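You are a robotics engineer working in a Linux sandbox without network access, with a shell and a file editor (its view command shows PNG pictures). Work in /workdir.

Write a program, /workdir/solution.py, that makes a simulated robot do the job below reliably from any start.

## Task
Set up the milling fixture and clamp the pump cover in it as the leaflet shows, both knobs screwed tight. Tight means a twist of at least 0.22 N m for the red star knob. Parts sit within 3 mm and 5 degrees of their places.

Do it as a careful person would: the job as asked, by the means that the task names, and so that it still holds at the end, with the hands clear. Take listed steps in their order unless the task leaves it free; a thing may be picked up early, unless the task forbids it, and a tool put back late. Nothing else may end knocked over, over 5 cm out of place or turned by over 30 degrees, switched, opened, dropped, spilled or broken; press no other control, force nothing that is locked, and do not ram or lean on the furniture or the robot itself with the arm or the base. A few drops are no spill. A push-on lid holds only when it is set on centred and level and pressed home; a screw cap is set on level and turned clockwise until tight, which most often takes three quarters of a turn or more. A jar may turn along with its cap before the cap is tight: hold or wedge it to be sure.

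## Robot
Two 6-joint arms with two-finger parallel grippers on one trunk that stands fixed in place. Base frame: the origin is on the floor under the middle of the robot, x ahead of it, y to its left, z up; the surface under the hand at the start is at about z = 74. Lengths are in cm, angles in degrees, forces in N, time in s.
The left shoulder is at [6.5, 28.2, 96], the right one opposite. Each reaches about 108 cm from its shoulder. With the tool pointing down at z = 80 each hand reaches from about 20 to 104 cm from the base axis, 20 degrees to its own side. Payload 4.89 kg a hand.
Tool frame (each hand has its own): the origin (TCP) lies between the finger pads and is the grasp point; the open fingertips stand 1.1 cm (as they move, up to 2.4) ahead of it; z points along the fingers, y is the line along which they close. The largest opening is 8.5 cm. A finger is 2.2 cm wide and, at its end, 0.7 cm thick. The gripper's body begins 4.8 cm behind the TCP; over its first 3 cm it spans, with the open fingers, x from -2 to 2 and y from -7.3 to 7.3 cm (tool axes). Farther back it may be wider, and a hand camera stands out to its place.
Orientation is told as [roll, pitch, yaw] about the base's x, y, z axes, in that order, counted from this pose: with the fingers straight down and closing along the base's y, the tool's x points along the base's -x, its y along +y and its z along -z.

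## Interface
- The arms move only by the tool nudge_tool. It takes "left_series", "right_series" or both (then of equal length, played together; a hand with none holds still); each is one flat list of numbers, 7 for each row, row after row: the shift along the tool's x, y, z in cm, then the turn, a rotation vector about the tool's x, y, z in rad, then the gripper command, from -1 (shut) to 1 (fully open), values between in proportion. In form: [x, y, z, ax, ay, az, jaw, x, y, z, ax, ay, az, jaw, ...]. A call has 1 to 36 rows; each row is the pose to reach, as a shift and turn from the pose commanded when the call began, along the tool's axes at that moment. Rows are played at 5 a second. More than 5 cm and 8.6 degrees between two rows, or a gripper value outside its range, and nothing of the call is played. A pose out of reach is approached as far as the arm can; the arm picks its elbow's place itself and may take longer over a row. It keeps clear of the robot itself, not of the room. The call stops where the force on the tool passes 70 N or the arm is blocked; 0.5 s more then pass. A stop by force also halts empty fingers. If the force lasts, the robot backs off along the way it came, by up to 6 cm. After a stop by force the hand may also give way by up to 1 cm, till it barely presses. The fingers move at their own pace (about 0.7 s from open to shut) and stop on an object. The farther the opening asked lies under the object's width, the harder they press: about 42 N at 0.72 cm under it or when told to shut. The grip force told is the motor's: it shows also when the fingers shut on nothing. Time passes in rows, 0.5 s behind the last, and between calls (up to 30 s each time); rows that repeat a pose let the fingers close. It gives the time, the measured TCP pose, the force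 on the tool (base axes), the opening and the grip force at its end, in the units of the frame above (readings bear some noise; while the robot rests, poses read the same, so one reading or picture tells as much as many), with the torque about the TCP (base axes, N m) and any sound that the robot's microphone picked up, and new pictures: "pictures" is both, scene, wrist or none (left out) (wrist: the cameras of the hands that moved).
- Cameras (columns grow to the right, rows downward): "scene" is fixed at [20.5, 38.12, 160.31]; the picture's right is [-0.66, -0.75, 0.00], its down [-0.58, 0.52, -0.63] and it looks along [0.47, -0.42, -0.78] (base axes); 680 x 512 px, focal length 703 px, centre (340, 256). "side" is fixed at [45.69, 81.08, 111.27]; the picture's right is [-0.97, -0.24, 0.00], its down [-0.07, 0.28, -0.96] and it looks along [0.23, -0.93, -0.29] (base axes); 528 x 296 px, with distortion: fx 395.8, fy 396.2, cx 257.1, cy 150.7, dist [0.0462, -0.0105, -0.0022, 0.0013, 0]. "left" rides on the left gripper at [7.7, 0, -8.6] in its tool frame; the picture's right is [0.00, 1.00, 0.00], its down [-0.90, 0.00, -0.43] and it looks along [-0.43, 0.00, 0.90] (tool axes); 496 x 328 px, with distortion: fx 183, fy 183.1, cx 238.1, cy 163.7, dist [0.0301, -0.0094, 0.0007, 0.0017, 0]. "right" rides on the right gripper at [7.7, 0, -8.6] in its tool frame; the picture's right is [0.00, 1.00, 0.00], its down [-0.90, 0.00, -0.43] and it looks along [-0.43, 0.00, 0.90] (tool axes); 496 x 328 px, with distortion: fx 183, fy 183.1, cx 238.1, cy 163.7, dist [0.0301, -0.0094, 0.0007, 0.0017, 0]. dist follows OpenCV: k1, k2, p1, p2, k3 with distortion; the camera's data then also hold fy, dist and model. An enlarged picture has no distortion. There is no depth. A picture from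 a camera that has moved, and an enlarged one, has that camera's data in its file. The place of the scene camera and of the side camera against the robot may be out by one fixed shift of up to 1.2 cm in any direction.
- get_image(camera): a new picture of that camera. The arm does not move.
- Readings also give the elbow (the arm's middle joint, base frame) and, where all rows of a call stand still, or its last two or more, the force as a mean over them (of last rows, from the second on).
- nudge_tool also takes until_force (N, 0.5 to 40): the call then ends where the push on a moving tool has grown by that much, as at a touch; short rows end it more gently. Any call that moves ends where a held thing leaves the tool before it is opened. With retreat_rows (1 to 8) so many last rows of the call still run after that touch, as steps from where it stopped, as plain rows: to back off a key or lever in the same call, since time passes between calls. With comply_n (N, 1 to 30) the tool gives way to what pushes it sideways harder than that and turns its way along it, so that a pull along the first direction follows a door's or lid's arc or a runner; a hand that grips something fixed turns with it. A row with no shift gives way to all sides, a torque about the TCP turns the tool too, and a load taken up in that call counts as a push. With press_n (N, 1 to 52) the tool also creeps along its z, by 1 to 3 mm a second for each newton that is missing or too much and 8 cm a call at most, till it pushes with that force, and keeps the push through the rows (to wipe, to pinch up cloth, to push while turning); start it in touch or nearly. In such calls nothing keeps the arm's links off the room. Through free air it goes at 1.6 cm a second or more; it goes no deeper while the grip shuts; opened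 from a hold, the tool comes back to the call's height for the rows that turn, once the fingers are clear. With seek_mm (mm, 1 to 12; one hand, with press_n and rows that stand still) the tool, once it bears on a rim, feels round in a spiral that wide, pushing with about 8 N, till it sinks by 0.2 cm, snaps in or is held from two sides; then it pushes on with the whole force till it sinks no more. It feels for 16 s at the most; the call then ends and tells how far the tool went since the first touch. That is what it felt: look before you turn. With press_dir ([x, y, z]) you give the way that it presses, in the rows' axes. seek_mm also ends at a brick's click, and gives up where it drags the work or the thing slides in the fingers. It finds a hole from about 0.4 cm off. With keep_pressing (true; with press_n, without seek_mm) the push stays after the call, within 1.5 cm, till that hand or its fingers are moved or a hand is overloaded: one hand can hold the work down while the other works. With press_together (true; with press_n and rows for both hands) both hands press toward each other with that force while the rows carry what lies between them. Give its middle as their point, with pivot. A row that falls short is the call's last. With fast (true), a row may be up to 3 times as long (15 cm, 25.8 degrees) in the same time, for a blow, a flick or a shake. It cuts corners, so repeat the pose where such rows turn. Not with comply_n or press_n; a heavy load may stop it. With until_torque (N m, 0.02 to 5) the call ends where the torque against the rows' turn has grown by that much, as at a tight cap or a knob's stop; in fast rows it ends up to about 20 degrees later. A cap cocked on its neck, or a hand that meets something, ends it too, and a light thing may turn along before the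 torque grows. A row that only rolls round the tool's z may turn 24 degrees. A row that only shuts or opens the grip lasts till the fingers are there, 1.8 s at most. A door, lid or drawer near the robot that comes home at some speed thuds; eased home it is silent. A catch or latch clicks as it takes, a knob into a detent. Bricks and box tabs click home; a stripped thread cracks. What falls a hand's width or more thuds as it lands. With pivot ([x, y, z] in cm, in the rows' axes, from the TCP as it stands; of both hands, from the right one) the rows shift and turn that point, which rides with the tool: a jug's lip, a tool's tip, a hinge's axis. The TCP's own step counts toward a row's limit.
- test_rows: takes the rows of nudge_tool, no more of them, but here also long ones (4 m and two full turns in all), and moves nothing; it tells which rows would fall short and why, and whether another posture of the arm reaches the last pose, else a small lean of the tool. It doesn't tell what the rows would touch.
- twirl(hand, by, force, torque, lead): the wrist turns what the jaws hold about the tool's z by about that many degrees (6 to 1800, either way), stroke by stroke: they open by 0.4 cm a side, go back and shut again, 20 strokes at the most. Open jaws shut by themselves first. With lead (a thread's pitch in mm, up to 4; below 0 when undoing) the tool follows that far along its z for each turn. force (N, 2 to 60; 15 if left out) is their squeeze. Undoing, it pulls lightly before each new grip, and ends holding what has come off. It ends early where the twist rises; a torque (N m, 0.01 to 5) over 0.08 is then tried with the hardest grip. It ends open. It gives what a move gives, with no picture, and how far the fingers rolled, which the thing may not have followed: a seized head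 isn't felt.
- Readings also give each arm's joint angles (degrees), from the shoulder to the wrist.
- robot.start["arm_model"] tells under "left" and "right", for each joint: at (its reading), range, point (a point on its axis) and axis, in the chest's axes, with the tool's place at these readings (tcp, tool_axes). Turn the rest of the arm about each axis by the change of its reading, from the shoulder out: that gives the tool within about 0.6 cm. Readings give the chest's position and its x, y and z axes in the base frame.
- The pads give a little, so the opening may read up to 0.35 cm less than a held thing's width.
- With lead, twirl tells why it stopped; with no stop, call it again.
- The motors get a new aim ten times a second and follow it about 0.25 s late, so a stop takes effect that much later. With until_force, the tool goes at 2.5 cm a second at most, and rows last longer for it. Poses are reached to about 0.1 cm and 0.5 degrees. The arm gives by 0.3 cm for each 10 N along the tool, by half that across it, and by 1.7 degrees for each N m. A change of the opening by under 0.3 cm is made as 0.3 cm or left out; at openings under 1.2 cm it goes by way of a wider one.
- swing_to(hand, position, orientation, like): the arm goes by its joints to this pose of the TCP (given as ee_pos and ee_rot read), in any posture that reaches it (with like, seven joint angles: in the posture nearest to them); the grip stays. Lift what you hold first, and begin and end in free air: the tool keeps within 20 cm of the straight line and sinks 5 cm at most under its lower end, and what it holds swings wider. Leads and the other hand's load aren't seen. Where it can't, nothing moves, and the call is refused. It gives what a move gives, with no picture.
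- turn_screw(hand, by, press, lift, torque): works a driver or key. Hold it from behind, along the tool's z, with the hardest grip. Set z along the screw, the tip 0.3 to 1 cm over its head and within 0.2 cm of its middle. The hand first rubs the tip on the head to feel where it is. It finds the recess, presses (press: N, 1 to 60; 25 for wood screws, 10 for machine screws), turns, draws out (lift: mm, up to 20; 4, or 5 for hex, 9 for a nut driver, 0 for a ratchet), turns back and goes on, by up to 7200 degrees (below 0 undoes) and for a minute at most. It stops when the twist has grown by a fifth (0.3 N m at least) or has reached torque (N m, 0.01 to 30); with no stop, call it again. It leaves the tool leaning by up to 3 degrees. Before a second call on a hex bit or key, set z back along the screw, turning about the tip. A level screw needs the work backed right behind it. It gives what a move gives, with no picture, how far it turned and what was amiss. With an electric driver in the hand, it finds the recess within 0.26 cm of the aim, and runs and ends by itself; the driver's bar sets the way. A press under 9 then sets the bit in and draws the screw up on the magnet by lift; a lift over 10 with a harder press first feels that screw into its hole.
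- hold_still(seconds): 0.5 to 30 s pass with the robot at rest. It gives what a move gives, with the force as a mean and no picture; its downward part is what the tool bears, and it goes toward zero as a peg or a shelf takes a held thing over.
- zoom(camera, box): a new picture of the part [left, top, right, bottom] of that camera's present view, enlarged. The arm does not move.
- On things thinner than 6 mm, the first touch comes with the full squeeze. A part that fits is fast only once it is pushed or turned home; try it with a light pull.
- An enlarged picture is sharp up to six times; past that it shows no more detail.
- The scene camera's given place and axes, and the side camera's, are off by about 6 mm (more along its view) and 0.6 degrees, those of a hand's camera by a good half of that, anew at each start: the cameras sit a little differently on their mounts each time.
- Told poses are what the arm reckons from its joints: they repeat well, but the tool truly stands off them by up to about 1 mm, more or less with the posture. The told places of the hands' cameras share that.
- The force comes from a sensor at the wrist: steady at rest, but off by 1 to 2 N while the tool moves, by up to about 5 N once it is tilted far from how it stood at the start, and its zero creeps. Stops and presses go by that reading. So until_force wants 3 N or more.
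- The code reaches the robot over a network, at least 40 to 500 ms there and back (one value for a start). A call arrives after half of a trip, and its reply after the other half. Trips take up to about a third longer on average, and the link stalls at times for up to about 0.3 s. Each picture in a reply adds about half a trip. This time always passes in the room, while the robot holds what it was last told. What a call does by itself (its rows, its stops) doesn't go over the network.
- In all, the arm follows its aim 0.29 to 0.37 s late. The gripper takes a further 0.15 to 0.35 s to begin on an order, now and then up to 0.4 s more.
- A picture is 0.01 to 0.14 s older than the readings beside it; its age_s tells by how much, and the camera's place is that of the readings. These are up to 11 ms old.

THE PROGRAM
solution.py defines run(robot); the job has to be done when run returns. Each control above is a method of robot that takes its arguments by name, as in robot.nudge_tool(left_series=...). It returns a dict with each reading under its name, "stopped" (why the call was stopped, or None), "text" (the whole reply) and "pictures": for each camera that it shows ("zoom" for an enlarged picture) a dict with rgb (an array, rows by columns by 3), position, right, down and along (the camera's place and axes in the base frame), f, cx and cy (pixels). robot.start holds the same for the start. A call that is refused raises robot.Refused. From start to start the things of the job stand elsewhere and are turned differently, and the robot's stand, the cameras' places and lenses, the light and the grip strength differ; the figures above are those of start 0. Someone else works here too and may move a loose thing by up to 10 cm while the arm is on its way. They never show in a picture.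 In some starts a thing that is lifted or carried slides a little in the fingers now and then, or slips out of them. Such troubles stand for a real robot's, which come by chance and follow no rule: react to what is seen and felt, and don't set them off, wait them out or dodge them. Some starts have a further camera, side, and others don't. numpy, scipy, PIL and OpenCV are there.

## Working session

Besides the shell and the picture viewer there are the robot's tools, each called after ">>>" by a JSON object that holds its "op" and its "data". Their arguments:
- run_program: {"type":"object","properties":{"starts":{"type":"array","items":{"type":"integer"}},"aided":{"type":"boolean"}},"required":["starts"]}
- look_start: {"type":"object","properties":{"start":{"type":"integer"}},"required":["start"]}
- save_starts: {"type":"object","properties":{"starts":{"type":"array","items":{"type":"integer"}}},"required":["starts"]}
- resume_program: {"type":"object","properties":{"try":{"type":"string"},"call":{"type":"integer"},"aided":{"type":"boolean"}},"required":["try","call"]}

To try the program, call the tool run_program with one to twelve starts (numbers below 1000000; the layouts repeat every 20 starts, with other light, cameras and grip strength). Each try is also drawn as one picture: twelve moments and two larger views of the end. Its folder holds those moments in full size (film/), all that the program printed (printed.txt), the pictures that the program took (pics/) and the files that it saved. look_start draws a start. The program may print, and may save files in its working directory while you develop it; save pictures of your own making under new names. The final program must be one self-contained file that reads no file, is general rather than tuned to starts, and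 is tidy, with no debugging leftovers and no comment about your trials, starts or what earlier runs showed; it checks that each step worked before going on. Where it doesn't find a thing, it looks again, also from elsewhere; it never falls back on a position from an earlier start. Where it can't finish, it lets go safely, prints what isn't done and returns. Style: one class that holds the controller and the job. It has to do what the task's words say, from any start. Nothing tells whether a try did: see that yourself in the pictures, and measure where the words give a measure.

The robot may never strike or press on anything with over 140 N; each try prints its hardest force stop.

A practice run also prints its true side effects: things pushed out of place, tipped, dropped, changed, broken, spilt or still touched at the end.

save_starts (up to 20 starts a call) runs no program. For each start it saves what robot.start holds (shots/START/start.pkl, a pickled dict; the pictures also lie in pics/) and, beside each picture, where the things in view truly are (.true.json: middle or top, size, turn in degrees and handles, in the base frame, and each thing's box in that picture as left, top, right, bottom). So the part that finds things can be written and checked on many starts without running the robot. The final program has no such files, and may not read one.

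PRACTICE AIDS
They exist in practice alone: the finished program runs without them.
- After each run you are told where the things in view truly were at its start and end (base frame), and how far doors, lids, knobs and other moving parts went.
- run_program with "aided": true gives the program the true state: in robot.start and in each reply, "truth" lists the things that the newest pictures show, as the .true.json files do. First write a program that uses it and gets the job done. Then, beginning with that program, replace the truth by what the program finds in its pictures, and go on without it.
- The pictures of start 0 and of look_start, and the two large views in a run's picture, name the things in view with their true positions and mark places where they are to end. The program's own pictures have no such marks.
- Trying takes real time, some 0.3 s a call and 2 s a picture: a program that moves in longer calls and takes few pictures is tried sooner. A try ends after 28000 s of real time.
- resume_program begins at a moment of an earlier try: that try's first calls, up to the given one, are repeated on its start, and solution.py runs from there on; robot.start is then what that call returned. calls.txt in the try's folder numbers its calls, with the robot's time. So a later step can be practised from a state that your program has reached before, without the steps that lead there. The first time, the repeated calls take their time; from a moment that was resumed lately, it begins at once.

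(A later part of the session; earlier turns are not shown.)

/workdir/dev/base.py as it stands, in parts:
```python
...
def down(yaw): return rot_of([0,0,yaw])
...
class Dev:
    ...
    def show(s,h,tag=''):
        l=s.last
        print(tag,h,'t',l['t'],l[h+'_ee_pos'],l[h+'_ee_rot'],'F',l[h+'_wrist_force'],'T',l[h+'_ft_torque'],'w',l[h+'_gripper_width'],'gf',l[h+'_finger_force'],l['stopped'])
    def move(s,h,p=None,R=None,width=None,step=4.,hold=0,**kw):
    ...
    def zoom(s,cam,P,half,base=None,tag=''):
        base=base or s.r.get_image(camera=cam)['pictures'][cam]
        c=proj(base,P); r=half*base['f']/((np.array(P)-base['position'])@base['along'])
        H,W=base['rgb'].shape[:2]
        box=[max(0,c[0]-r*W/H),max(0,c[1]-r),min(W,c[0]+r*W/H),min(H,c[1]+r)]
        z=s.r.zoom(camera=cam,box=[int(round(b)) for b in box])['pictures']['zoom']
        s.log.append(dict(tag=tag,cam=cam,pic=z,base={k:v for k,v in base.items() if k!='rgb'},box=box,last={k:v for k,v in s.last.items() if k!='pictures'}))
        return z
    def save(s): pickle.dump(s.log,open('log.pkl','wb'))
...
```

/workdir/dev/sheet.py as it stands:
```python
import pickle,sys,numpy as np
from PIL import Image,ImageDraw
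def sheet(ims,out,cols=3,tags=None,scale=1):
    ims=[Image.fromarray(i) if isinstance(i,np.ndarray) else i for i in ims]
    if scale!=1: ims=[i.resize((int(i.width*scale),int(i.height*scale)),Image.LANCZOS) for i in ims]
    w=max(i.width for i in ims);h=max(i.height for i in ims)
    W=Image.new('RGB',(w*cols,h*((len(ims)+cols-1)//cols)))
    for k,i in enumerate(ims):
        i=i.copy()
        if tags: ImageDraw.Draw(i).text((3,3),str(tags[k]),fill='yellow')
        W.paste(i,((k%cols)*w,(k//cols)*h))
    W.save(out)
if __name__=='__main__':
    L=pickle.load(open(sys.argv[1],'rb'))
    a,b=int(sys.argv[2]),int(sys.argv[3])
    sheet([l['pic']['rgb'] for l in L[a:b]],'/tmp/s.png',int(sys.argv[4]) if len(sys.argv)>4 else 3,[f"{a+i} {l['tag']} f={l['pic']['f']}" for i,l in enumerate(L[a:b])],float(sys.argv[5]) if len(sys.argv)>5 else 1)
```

View /tmp/s1.png

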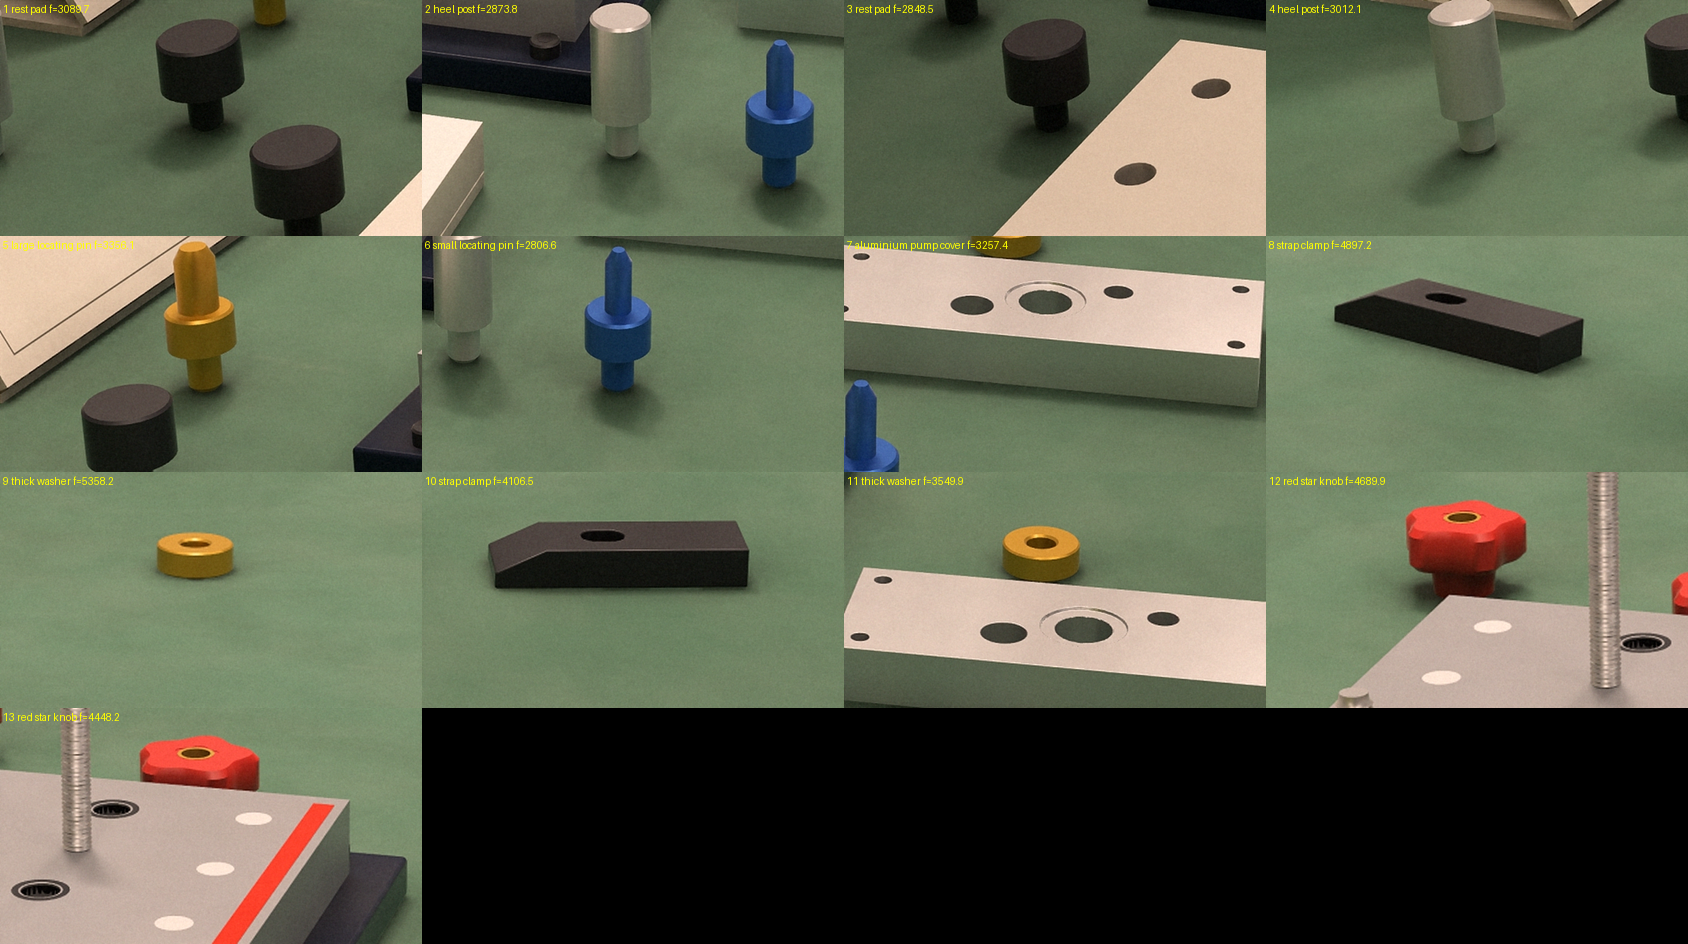

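View /tmp/s2.png

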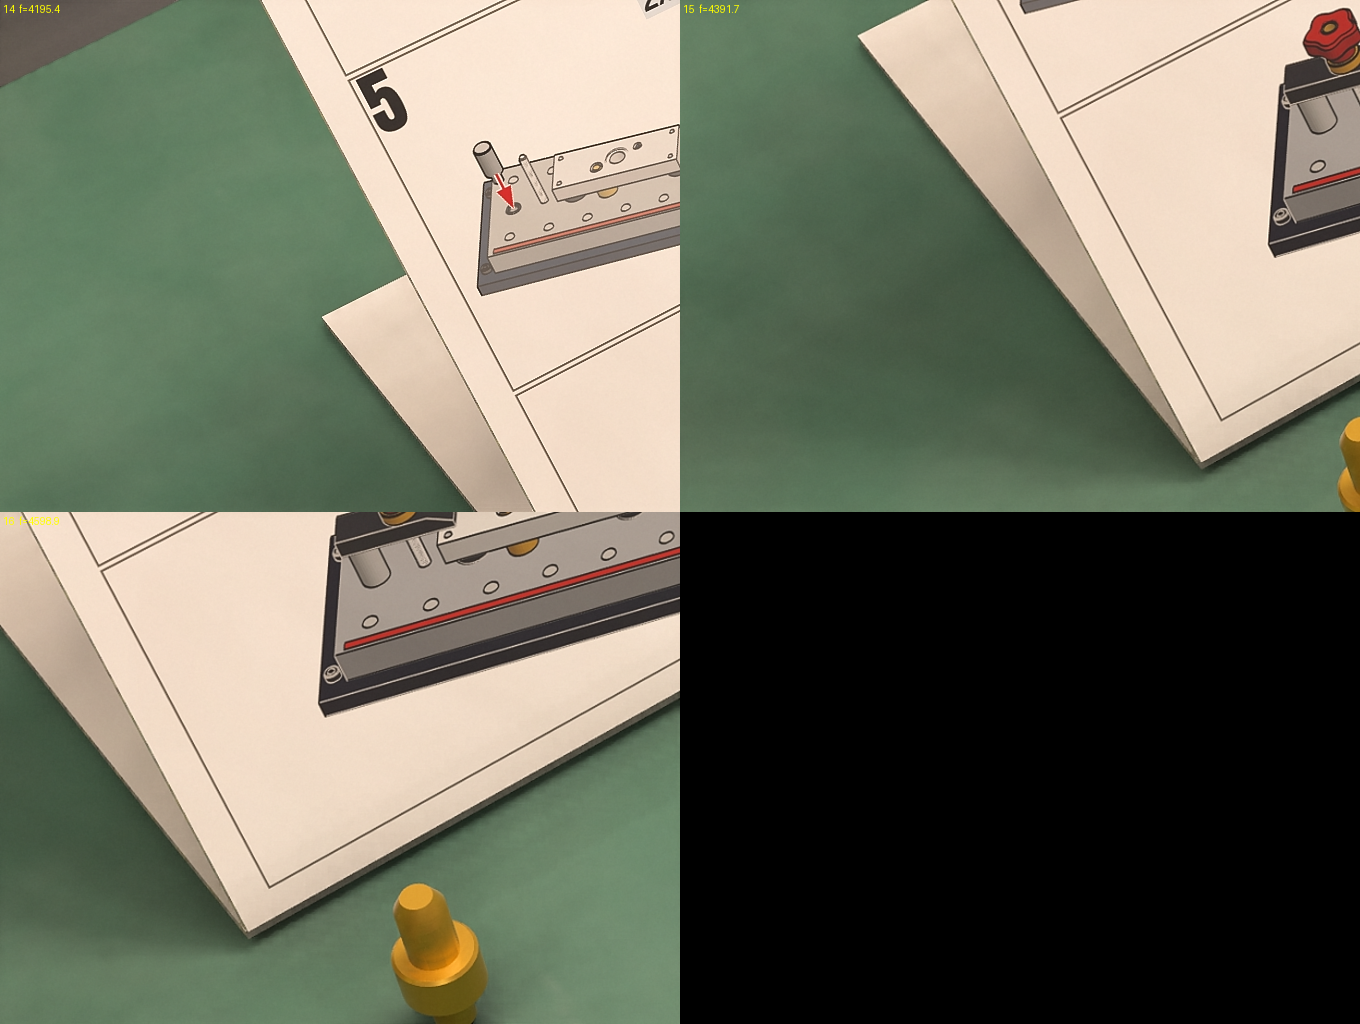

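View /tmp/s.png

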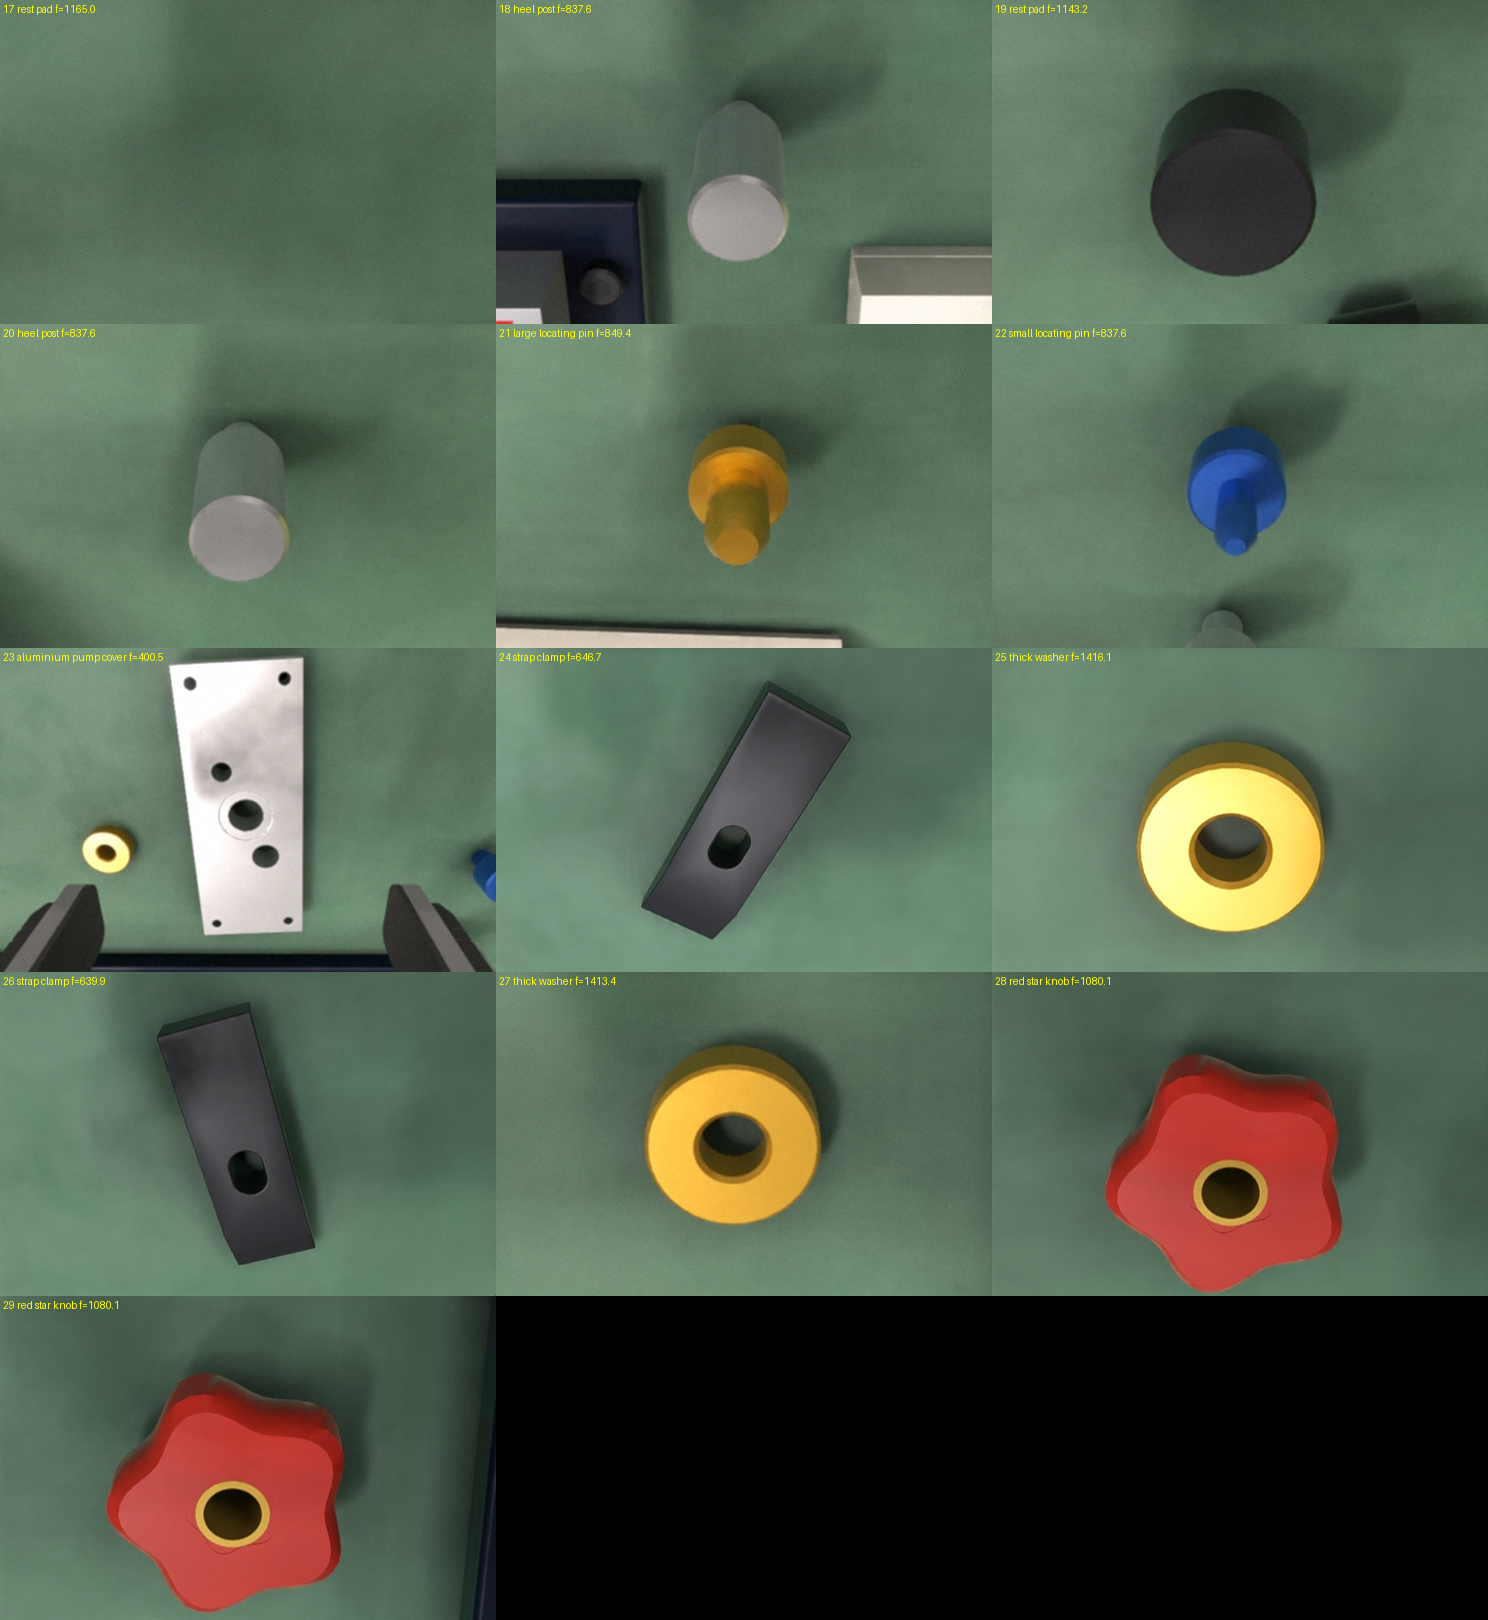

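```bash
cd /workdir; cat > dev/e2.py <<'EOF'
def run(robot):
    d=Dev(robot)
    t0=time.time()
    def raw(h,rows,**kw):
        d.last=robot.nudge_tool(**{h+'_series':[float(v) for r in rows for v in r]},**kw); d.show(h,'raw')
    def still(h,s=.5):
        d.last=robot.hold_still(seconds=s); d.show(h,'still')
    h='right'
    raw(h,[[0,-4*k,0,0,0,0,1] for k in range(1,6)]); still(h); still(h); still(h,2)
    raw(h,[[-3*k,-1*k,3*k,0,0,0,1] for k in range(1,4)]); still(h); still(h)
    for k in range(5): raw(h,[[0.03,0,0,0,0,0,1]])
    for k in range(3): raw(h,[[0,0.03,0,0,0,0,1]])
    for k in range(3): raw(h,[[0,0,0,0,0,0,1]])
    d.move(h,[66,-27,78.5],down(0))
    for w in (8.5,6,5,3.5,2.4,1.8,0):
        d.move(h,[66,-27,77.2],down(0),width=w,hold=4); d.show(h,'w%.1f'%w)
        d.move(h,[66,-27,74.5],down(0),step=.2,until_force=4); d.show(h,'touch'); 
        if w==8.5: print(d.last['text'])
        still(h)
        raw(h,[[0,0,-1,0,0,0,d.jaw[h]]]); still(h)
    d.move(h,[66,-27,90],down(0),width=8.5)
    d.move(h,[60,-35,95],down(0))
    for h,views in (('left',[([73,3,90],0),([73,3,90],60),([73,3,90],-60),([71,9,86],0),([71,-3,86],0),([70,3,88],120),([70,3,88],-120)]),('right',[([73,3,90],0),([73,3,90],60),([73,3,90],-60),([71,9,86],0),([71,-3,86],0)])):
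        for p,y in views:
            d.move(h,p,down(y/2)); d.move(h,p,down(y),hold=2); d.show(h)
            b=robot.get_image(camera=h)['pictures'][h]
            d.log.append(dict(tag='base',cam=h,pic=b,last={k:v for k,v in d.last.items() if k!='pictures'}))
            d.zoom(h,[73,p[1],77],(p[2]-72)*.65,base=b,tag='plate')
            d.move(h,p,down(y/2))
        d.move(h,p,down(0))
        d.move(h,[55,35 if h=='left' else -35,98],down(0))
    z=robot.zoom(camera='left',box=[0,0,496,328]); print(z['text'],{k:(v if k!='rgb' else v.shape) for k,v in z['pictures']['zoom'].items()}, list(z))
    print(robot.test_rows(left_series=[-60,-50,20,0,0,0,1]))
    print(robot.test_rows(left_series=[-10,-10,20,0,0,0,1]))
    d.save()
    print('real',time.time()-t0)
EOF
cat dev/base.py dev/e2.py > solution.py
```

```text
(no output)
```

>>> {"op": "run_program", "data": {"starts": [0]}}

```text
start 0: the program ran to its end; ended at 151 s after 123 calls; force stops 0; side effects: none; picture: runs/004_start0/film.png
truly, at the start (base frame, cm): rest pad middle [85.4, 23.2, 75.5], turned -165.0 degrees; heel post middle [63.5, 23.3, 76.3], turned 59.0 degrees; rest pad middle [79.3, 28.3, 75.5], turned -32.0 degrees; heel post middle [90.7, 26.5, 76.3], turned -26.0 degrees; large locating pin middle [87.2, 16.5, 76.3], turned 163.0 degrees; small locating pin middle [58.5, 23.7, 76.3], turned -96.0 degrees; aluminium pump cover middle [55.7, 11.9, 74.8], turned -177.0 degrees; strap clamp middle [56.2, -32.3, 74.6], turned 151.0 degrees; thick washer middle [73.5, -38.7, 74.4], turned 5.0 degrees; strap clamp middle [57.0, -9.4, 74.6], turned -165.0 degrees; thick washer middle [58.0, 5.1, 74.4], turned 26.0 degrees; red star knob middle [81.8, -19.0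, 75.1], turned 77.0 degrees; red star knob middle [72.4, -15.0, 75.1], turned -71.0 degrees; white pin stand middle [71.5, 33.0, 75.0], turned -90.0 degrees
truly, at the end (base frame, cm): rest pad middle [85.4, 23.2, 75.5], turned -165.0 degrees; heel post middle [63.5, 23.3, 76.3], turned 59.0 degrees; rest pad middle [79.3, 28.3, 75.5], turned -32.0 degrees; heel post middle [90.7, 26.5, 76.3], turned -26.0 degrees; large locating pin middle [87.2, 16.5, 76.3], turned 163.0 degrees; small locating pin middle [58.5, 23.7, 76.3], turned -96.0 degrees; aluminium pump cover middle [55.7, 11.9, 74.8], turned -177.0 degrees; strap clamp middle [56.2, -32.3, 74.6], turned 151.0 degrees; thick washer middle [73.5, -38.7, 74.4], turned 5.0 degrees; strap clamp middle [57.0, -9.4, 74.6], turned -165.0 degrees; thick washer middle [58.0, 5.1, 74.4], turned 26.0 degrees; red star knob middle [81.8, -19.0, 75.1], turned 77.0 degrees; red star knob middle [72.4, -15.0, 75.1], turned -71.0 degrees; white pin stand middle [71.5, 33.0, 75.0], turned -90.0 degrees
.01, 0.0] w 0.0 gf 31.5 None
raw right t 70.3 [66.01, -26.97, 77.36] [0.0, 0.0, 0.0] F [0.1, 0.1, -1.6] T [-0.01, 0.01, 0.0] w 0.0 gf 31.5 None
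still right t 71.4 [66.01, -26.97, 77.35] [0.0, 0.0, 0.0] F [0.1, -0.1, -1.9] T [0.02, 0.0, 0.0] w 0.0 gf 31.1 None
 left t 80.0 [72.95, 3.03, 89.99] [0.0, -0.1, 0.0] F [0.1, 0.5, 0.0] T [-0.07, 0.02, -0.01] w 8.51 gf 0.1 None
 left t 84.6 [73.02, 2.97, 90.0] [-0.2, 0.1, 59.8] F [0.3, 0.1, 0.1] T [-0.02, 0.05, 0.0] w 8.51 gf 0.2 None
 left t 90.6 [72.99, 3.03, 90.02] [0.0, 0.0, -59.8] F [-0.2, 0.0, 0.1] T [0.0, -0.01, 0.0] w 8.51 gf 0.1 None
 left t 95.3 [71.06, 9.06, 86.01] [-0.1, 0.0, 0.0] F [-0.2, -0.1, 0.4] T [0.02, -0.02, 0.01] w 8.51 gf 0.0 None
 left t 99.1 [71.06, -3.01, 85.99] [-0.1, 0.0, 0.1] F [0.4, -0.4, 0.1] T [0.05, 0.07, 0.0] w 8.51 gf 0.1 None
 left t 105.4 [70.02, 3.02, 87.94] [0.1, 0.0, 119.7] F [0.7, -0.3, 0.2] T [0.06, 0.1, -0.01] w 8.51 gf 0.1 None
 left t 114.6 [69.96, 2.99, 87.99] [0.0, 0.3, -120.1] F [0.1, 0.4, 0.2] T [-0.04, 0.02, -0.02] w 8.51 gf 0.1 None
 right t 126.5 [72.98, 2.98, 90.03] [0.1, -0.2, 0.0] F [-0.4, 0.2, -0.4] T [-0.04, -0.05, -0.01] w 8.51 gf 0.0 None
 right t 131.1 [72.98, 3.06, 90.03] [0.1, -0.2, 59.9] F [-0.4, 0.2, -0.4] T [-0.03, -0.06, -0.01] w 8.51 gf 0.0 None
 right t 137.3 [72.99, 3.02, 89.98] [-0.2, 0.0, -59.9] F [0.2, -0.3, -0.2] T [0.04, 0.03, 0.0] w 8.51 gf 0.0 None
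 right t 142.0 [71.09, 9.0, 85.97] [-0.1, -0.1, 0.2] F [-1.2, 0.1, -0.7] T [-0.01, -0.17, 0.0] w 8.51 gf 0.1 None
 right t 146.1 [71.04, -2.95, 86.07] [-0.2, -0.1, 0.2] F [0.0, -0.2, -0.2] T [0.03, 0.0, 0.0] w 8.51 gf 0.0 None
1.00 times; it has an f, cx and cy of its own {'position': array([ 47.31,  35.04, 106.63]), 'right': array([ 0.003,  1.   , -0.001]), 'down': array([ 0.9029, -0.0023,  0.4299]), 'along': array([ 0.4299, -0.0023, -0.9029]), 'f': 183.5, 'cx': 239.5, 'cy': 162.3, 'age_s': 0.024, 'rgb': (324, 496, 3)} ['stopped', 'text', '1.00 times; it has an f, cx and cy of its own', 'pictures']
{'stopped': None, 'text': 'left hand would fall short: row 1 (row 1: joint 3 at its end (1 is at the shoulder); short by 33.4 cm and 0.0 degrees; no clear posture reaches the last pose from here)', 'left hand would fall short': 'row 1 (row 1: joint 3 at its end (1 is at the shoulder); short by 33.4 cm and 0.0 degrees; no clear posture reaches the last pose from here)', 'pictures': {}}
{'stopped': None, 'text': 'every row is in reach', 'every row is in reach': '', 'pictures': {}}
real 112.52586674690247
```

```bash
cd /workdir; cat runs/004*/printed.txt | cut -c1-900
```

```text
raw right t 1.7 [54.8, -31.61, 104.79] [0.3, 0.0, 0.0] F [-0.6, 0.9, -0.3] T [-0.13, -0.08, 0.01] w 8.51 gf 0.1 None
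still right t 3.0 [54.83, -31.56, 104.79] [0.0, 0.0, 0.0] F [-0.5, 0.7, -0.2] T [-0.1, -0.06, 0.01] w 8.51 gf 0.0 None
still right t 4.1 [54.83, -31.56, 104.79] [0.0, 0.0, 0.0] F [-0.5, 0.6, -0.5] T [-0.08, -0.06, 0.02] w 8.51 gf 0.1 None
still right t 6.8 [54.83, -31.56, 104.79] [0.0, 0.0, 0.0] F [-0.6, 0.7, -0.4] T [-0.1, -0.07, 0.01] w 8.51 gf 0.0 None
raw right t 8.1 [63.81, -34.56, 95.88] [0.1, 0.2, 0.0] F [-0.7, 0.2, -0.2] T [-0.02, -0.09, 0.0] w 8.51 gf 0.0 None
still right t 9.2 [63.81, -34.56, 95.86] [0.0, 0.0, 0.0] F [-0.1, -0.2, -0.2] T [0.03, -0.02, 0.01] w 8.51 gf 0.0 None
still right t 10.3 [63.81, -34.56, 95.86] [0.0, 0.0, 0.0] F [-0.3, -0.5, -0.4] T [0.06, -0.05, 0.0] w 8.51 gf 0.0 None
raw right t 11.2 [63.81, -34.56, 95.86] [0.0, 0.0, 0.0] F [-0.2, -0.2, -0.4] T [0.02, -0.02, 0.0] w 8.51 gf 0.1 None
raw right t 12.1 [63.81, -34.56, 95.86] [0.0, 0.0, 0.0] F [-0.2, -0.2, -0.2] T [0.02, -0.03, 0.0] w 8.51 gf 0.1 None
raw right t 13.0 [63.81, -34.56, 95.86] [0.0, 0.0, 0.0] F [-0.3, -0.3, -0.3] T [0.05, -0.05, 0.0] w 8.51 gf 0.1 None
raw right t 13.9 [63.81, -34.56, 95.86] [0.0, 0.0, 0.0] F [-0.4, -0.1, -0.1] T [0.02, -0.06, 0.0] w 8.51 gf 0.1 None
raw right t 14.8 [63.72, -34.49, 95.85] [0.0, 0.0, 0.0] F [-0.2, -0.5, -0.1] T [0.07, -0.02, 0.0] w 8.51 gf 0.0 None
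raw right t 15.8 [63.72, -34.49, 95.85] [0.0, 0.0, 0.0] F [-0.2, -0.4, -0.2] T [0.05, -0.04, 0.01] w 8.51 gf 0.0 None
raw right t 16.6 [63.72, -34.49, 95.85] [0.0, 0.0, 0.0] F [-0.4, -0.5, -0.2] T [0.07, -0.06, 0.0] w 8.51 gf 0.1 None
raw right t 17.6 [63.72, -34.49, 95.85] [0.0, 0.0, 0.0] F [-0.3, -0.5, 0.0] T [0.09, -0.05, 0.0] w 8.51 gf 0.1 None
raw right t 18.5 [63.72, -34.49, 95.85] [0.0, 0.0, 0.0] F [-0.6, -0.1, -0.1] T [0.02, -0.09, 0.0] w 8.51 gf 0.1 None
raw right t 19.4 [63.72, -34.49, 95.85] [0.0, 0.0, 0.0] F [-0.3, -0.3, -0.2] T [0.05, -0.05, 0.0] w 8.51 gf 0.1 None
raw right t 20.3 [63.72, -34.49, 95.85] [0.0, 0.0, 0.0] F [-0.5, -0.4, 0.0] T [0.05, -0.08, 0.0] w 8.51 gf 0.0 None
w8.5 right t 23.7 [66.03, -27.04, 77.24] [0.0, 0.0, 0.0] F [0.3, 0.3, -0.6] T [-0.04, 0.03, 0.01] w 8.51 gf 0.0 None
touch right t 26.9 [66.01, -27.02, 75.08] [0.0, 0.0, 0.0] F [-0.5, 0.6, 0.6] T [-0.09, -0.05, 0.01] w 8.51 gf 0.2 stopped in row 13 (right hand): the force on the tool changed by as much as was asked; the commanded pose now lies on the row's line, as far along as the tool got
t: 26.9
left_ee_pos: [66.9, 30.79, 107.9]
left_ee_rot: [0.0, -0.1, 0.0]
left_wrist_force: [-0.2, -0.4, 0.1]
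left_ft_torque: [0.06, -0.01, 0.0]
left_gripper_width: 8.51
left_finger_force: 0.3
left_joint angles: [-2.1, 15.8, 0.0, 81.3, 97.1, 90.0, -2.0]
left_elbow: [17.62, 41.68, 136.9]
right_ee_pos: [66.01, -27.02, 75.08]
right_ee_rot: [0.0, 0.0, 0.0]
right_wrist_force: [-0.5, 0.6, 0.6]
right_ft_torque: [-0.09, -0.05, 0.01]
right_gripper_width: 8.51
right_finger_force: 0.2
right_joint angles: [1.5, 37.3, 0.0, 103.8, 141.1, 90.0, 1.5]
right_elbow: [31.82, -40.6, 129.8]
right joints allow a turn about the tool's z of: [170.0, -170.0]
chest position: [-0.01, -0.0, 95.99]
chest axes: [[1.0, 0.0, 0.0], [0.0, 1.0, 0.0], [0.0, 0.0, 1.0]]
stopped in row 13 (right hand): the force on the tool changed by as much as was asked; the commanded pose now lies on the row's line, as far along as the tool got
still right t 28.1 [66.01, -27.02, 75.08] [0.0, 0.0, 0.0] F [-0.2, 0.5, 0.2] T [-0.08, -0.04, 0.02] w 8.51 gf 0.0 None
raw right t 29.0 [65.98, -27.01, 76.02] [0.0, 0.0, 0.0] F [-0.6, 0.2, -1.3] T [-0.04, -0.08, -0.01] w 8.51 gf 0.2 None
still right t 30.1 [65.98, -27.01, 76.02] [0.0, 0.0, 0.0] F [-0.6, 0.4, -1.3] T [-0.06, -0.09, -0.01] w 8.51 gf 0.0 None
w6.0 right t 31.8 [65.99, -27.02, 77.25] [0.0, 0.0, 0.0] F [-0.7, -0.8, -1.1] T [0.12, -0.1, 0.0] w 6.05 gf 0.0 None
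touch right t 34.3 [66.0, -27.01, 75.87] [0.0, 0.0, 0.0] F [-0.9, -0.1, 0.1] T [0.03, -0.15, 0.03] w 6.05 gf 0.0 stopped in row 9 (right hand): the force on the tool changed by as much as was asked; the commanded pose now lies on the row's line, as far along as the tool got
still right t 35.4 [66.0, -27.01, 75.87] [0.0, 0.0, 0.0] F [-1.1, 0.0, 0.2] T [0.02, -0.14, 0.02] w 6.05 gf 0.0 None
raw right t 36.3 [66.0, -27.01, 76.88] [0.0, 0.0, 0.0] F [-0.2, 0.8, -0.5] T [-0.12, -0.03, -0.01] w 6.01 gf 0.1 None
still right t 37.4 [66.01, -27.01, 76.89] [0.0, 0.0, 0.0] F [-0.1, 1.2, -1.0] T [-0.16, -0.02, -0.01] w 6.05 gf 0.1 None
w5.0 right t 39.1 [66.01, -27.01, 77.19] [0.0, 0.0, 0.0] F [-0.2, 0.0, -0.9] T [0.0, -0.03, -0.01] w 5.04 gf 0.0 None
touch right t 41.3 [65.99, -27.02, 76.05] [0.0, 0.0, 0.0] F [-0.3, 0.2, 0.0] T [-0.02, -0.02, 0.0] w 5.04 gf 0.1 stopped in row 8 (right hand): the force on the tool changed by as much as was asked; the commanded pose now lies on the row's line, as far along as the tool got
still right t 42.4 [65.99, -27.02, 76.05] [0.0, 0.0, 0.0] F [0.0, 0.0, -0.4] T [0.0, 0.01, 0.0] w 5.04 gf 0.0 None
raw right t 43.4 [66.02, -27.02, 77.05] [0.0, 0.0, 0.0] F [-0.5, -0.4, -0.5] T [0.05, -0.07, 0.0] w 5.04 gf 0.1 None
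still right t 44.5 [66.0, -27.01, 77.1] [0.0, 0.0, 0.0] F [-0.7, -0.6, -1.0] T [0.08, -0.1, -0.01] w 5.04 gf 0.1 None
w3.5 right t 46.1 [66.05, -26.94, 77.18] [0.0, 0.0, 0.0] F [-0.6, -0.9, -0.3] T [0.13, -0.1, -0.01] w 3.52 gf 0.1 None
touch right t 48.1 [66.0, -27.0, 76.28] [0.0, 0.0, 0.0] F [0.1, 0.2, -0.1] T [-0.02, 0.0, 0.01] w 3.52 gf 0.1 stopped in row 7 (right hand): the force on the tool changed by as much as was asked; the commanded pose now lies on the row's line, as far along as the tool got
still right t 49.2 [66.0, -26.99, 76.28] [0.0, 0.0, 0.0] F [0.0, 0.1, 0.4] T [-0.02, 0.01, 0.01] w 3.52 gf 0.0 None
raw right t 50.2 [65.94, -27.01, 77.25] [0.0, 0.0, 0.0] F [0.2, -0.2, -0.8] T [0.03, 0.04, 0.0] w 3.52 gf 0.0 None
still right t 51.3 [65.94, -27.0, 77.3] [0.0, 0.0, 0.0] F [0.1, -0.3, -0.6] T [0.04, 0.01, 0.0] w 3.52 gf 0.1 None
w2.4 right t 53.0 [66.09, -27.0, 77.19] [0.0, 0.0, 0.0] F [-0.9, -0.5, -0.7] T [0.06, -0.14, 0.0] w 2.44 gf 0.1 None
touch right t 54.9 [66.07, -26.98, 76.38] [0.0, 0.0, 0.0] F [-0.1, -0.1, -0.5] T [0.03, -0.02, 0.0] w 2.44 gf 0.0 stopped in row 6 (right hand): the force on the tool changed by as much as was asked; the commanded pose now lies on the row's line, as far along as the tool got
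still right t 56.0 [66.08, -26.97, 76.38] [0.0, 0.0, 0.0] F [-0.3, 0.0, -0.5] T [0.01, -0.04, 0.0] w 2.44 gf 0.0 None
raw right t 56.9 [66.05, -26.98, 77.36] [0.0, 0.0, 0.0] F [-0.4, -0.1, -0.7] T [0.01, -0.07, -0.01] w 2.44 gf 0.0 None
still right t 58.0 [66.04, -26.98, 77.34] [0.0, 0.0, 0.0] F [-0.2, 0.2, -0.8] T [-0.04, -0.04, 0.0] w 2.44 gf 0.0 None
w1.8 right t 59.7 [65.99, -27.04, 77.24] [0.0, 0.0, 0.0] F [-0.3, -0.4, -1.3] T [0.06, -0.04, 0.0] w 1.85 gf 0.1 None
touch right t 61.6 [65.98, -27.06, 76.43] [0.0, 0.0, 0.0] F [-0.6, -0.2, 0.8] T [0.02, -0.07, 0.0] w 1.85 gf 0.0 stopped in row 6 (right hand): the force on the tool changed by as much as was asked; the commanded pose now lies on the row's line, as far along as the tool got
still right t 62.7 [65.98, -27.06, 76.43] [0.0, 0.0, 0.0] F [-0.6, -0.2, 0.3] T [0.02, -0.08, 0.0] w 1.85 gf 0.0 None
raw right t 63.6 [65.96, -27.04, 77.35] [0.0, 0.0, 0.0] F [-0.5, -0.3, -0.9] T [0.04, -0.08, -0.01] w 1.85 gf 0.1 None
still right t 64.7 [65.95, -27.04, 77.38] [0.0, 0.0, 0.0] F [0.2, -0.7, -1.3] T [0.1, 0.01, -0.01] w 1.85 gf 0.0 None
w0.0 right t 66.4 [66.01, -26.96, 77.2] [0.0, 0.0, 0.0] F [-0.8, 0.0, -0.7] T [0.0, -0.14, 0.0] w 0.0 gf 30.8 None
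touch right t 68.3 [66.03, -26.96, 76.38] [0.0, 0.0, 0.0] F [-0.2, 0.0, 0.3] T [0.03, -0.01, 0.01] w 0.0 gf 31.0 stopped in row 7 (right hand): the force on the tool changed by as much as was asked; the commanded pose now lies on the row's line, as far along as the tool got
still right t 69.5 [66.04, -26.96, 76.38] [0.0, 0.0, 0.0] F [-0.1, 0.0, 0.0] T [0.01, -0.01, 0.0] w 0.0 gf 31.5 None
raw right t 70.3 [66.01, -26.97, 77.36] [0.0, 0.0, 0.0] F [0.1, 0.1, -1.6] T [-0.01, 0.01, 0.0] w 0.0 gf 31.5 None
still right t 71.4 [66.01, -26.97, 77.35] [0.0, 0.0, 0.0] F [0.1, -0.1, -1.9] T [0.02, 0.0, 0.0] w 0.0 gf 31.1 None
 left t 80.0 [72.95, 3.03, 89.99] [0.0, -0.1, 0.0] F [0.1, 0.5, 0.0] T [-0.07, 0.02, -0.01] w 8.51 gf 0.1 None
 left t 84.6 [73.02, 2.97, 90.0] [-0.2, 0.1, 59.8] F [0.3, 0.1, 0.1] T [-0.02, 0.05, 0.0] w 8.51 gf 0.2 None
 left t 90.6 [72.99, 3.03, 90.02] [0.0, 0.0, -59.8] F [-0.2, 0.0, 0.1] T [0.0, -0.01, 0.0] w 8.51 gf 0.1 None
 left t 95.3 [71.06, 9.06, 86.01] [-0.1, 0.0, 0.0] F [-0.2, -0.1, 0.4] T [0.02, -0.02, 0.01] w 8.51 gf 0.0 None
 left t 99.1 [71.06, -3.01, 85.99] [-0.1, 0.0, 0.1] F [0.4, -0.4, 0.1] T [0.05, 0.07, 0.0] w 8.51 gf 0.1 None
 left t 105.4 [70.02, 3.02, 87.94] [0.1, 0.0, 119.7] F [0.7, -0.3, 0.2] T [0.06, 0.1, -0.01] w 8.51 gf 0.1 None
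 left t 114.6 [69.96, 2.99, 87.99] [0.0, 0.3, -120.1] F [0.1, 0.4, 0.2] T [-0.04, 0.02, -0.02] w 8.51 gf 0.1 None
 right t 126.5 [72.98, 2.98, 90.03] [0.1, -0.2, 0.0] F [-0.4, 0.2, -0.4] T [-0.04, -0.05, -0.01] w 8.51 gf 0.0 None
 right t 131.1 [72.98, 3.06, 90.03] [0.1, -0.2, 59.9] F [-0.4, 0.2, -0.4] T [-0.03, -0.06, -0.01] w 8.51 gf 0.0 None
 right t 137.3 [72.99, 3.02, 89.98] [-0.2, 0.0, -59.9] F [0.2, -0.3, -0.2] T [0.04, 0.03, 0.0] w 8.51 gf 0.0 None
 right t 142.0 [71.09, 9.0, 85.97] [-0.1, -0.1, 0.2] F [-1.2, 0.1, -0.7] T [-0.01, -0.17, 0.0] w 8.51 gf 0.1 None
 right t 146.1 [71.04, -2.95, 86.07] [-0.2, -0.1, 0.2] F [0.0, -0.2, -0.2] T [0.03, 0.0, 0.0] w 8.51 gf 0.0 None
1.00 times; it has an f, cx and cy of its own {'position': array([ 47.31,  35.04, 106.63]), 'right': array([ 0.003,  1.   , -0.001]), 'down': array([ 0.9029, -0.0023,  0.4299]), 'along': array([ 0.4299, -0.0023, -0.9029]), 'f': 183.5, 'cx': 239.5, 'cy': 162.3, 'age_s': 0.024, 'rgb': (324, 496, 3)} ['stopped', 'text', '1.00 times; it has an f, cx and cy of its own', 'pictures']
{'stopped': None, 'text': 'left hand would fall short: row 1 (row 1: joint 3 at its end (1 is at the shoulder); short by 33.4 cm and 0.0 degrees; no clear posture reaches the last pose from here)', 'left hand would fall short': 'row 1 (row 1: joint 3 at its end (1 is at the shoulder); short by 33.4 cm and 0.0 degrees; no clear posture reaches the last pose from here)', 'pictures': {}}
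{'stopped': None, 'text': 'every row is in reach', 'every row is in reach': '', 'pictures': {}}
real 112.52586674690247
```

```bash
cd /workdir; python3 dev/sheet.py runs/004_start0/log.pkl 0 12 4 0.85; python3 -c "import cv2,scipy,numpy,sys;print(cv2.__version__,scipy.__version__,numpy.__version__,sys.version)"; pip list 2>/dev/null | head -40
```

```text
4.12.0 1.16.1 2.3.5 3.13.15 (main, Aug  5 2026, 12:25:43) [GCC 15.3.0]
```

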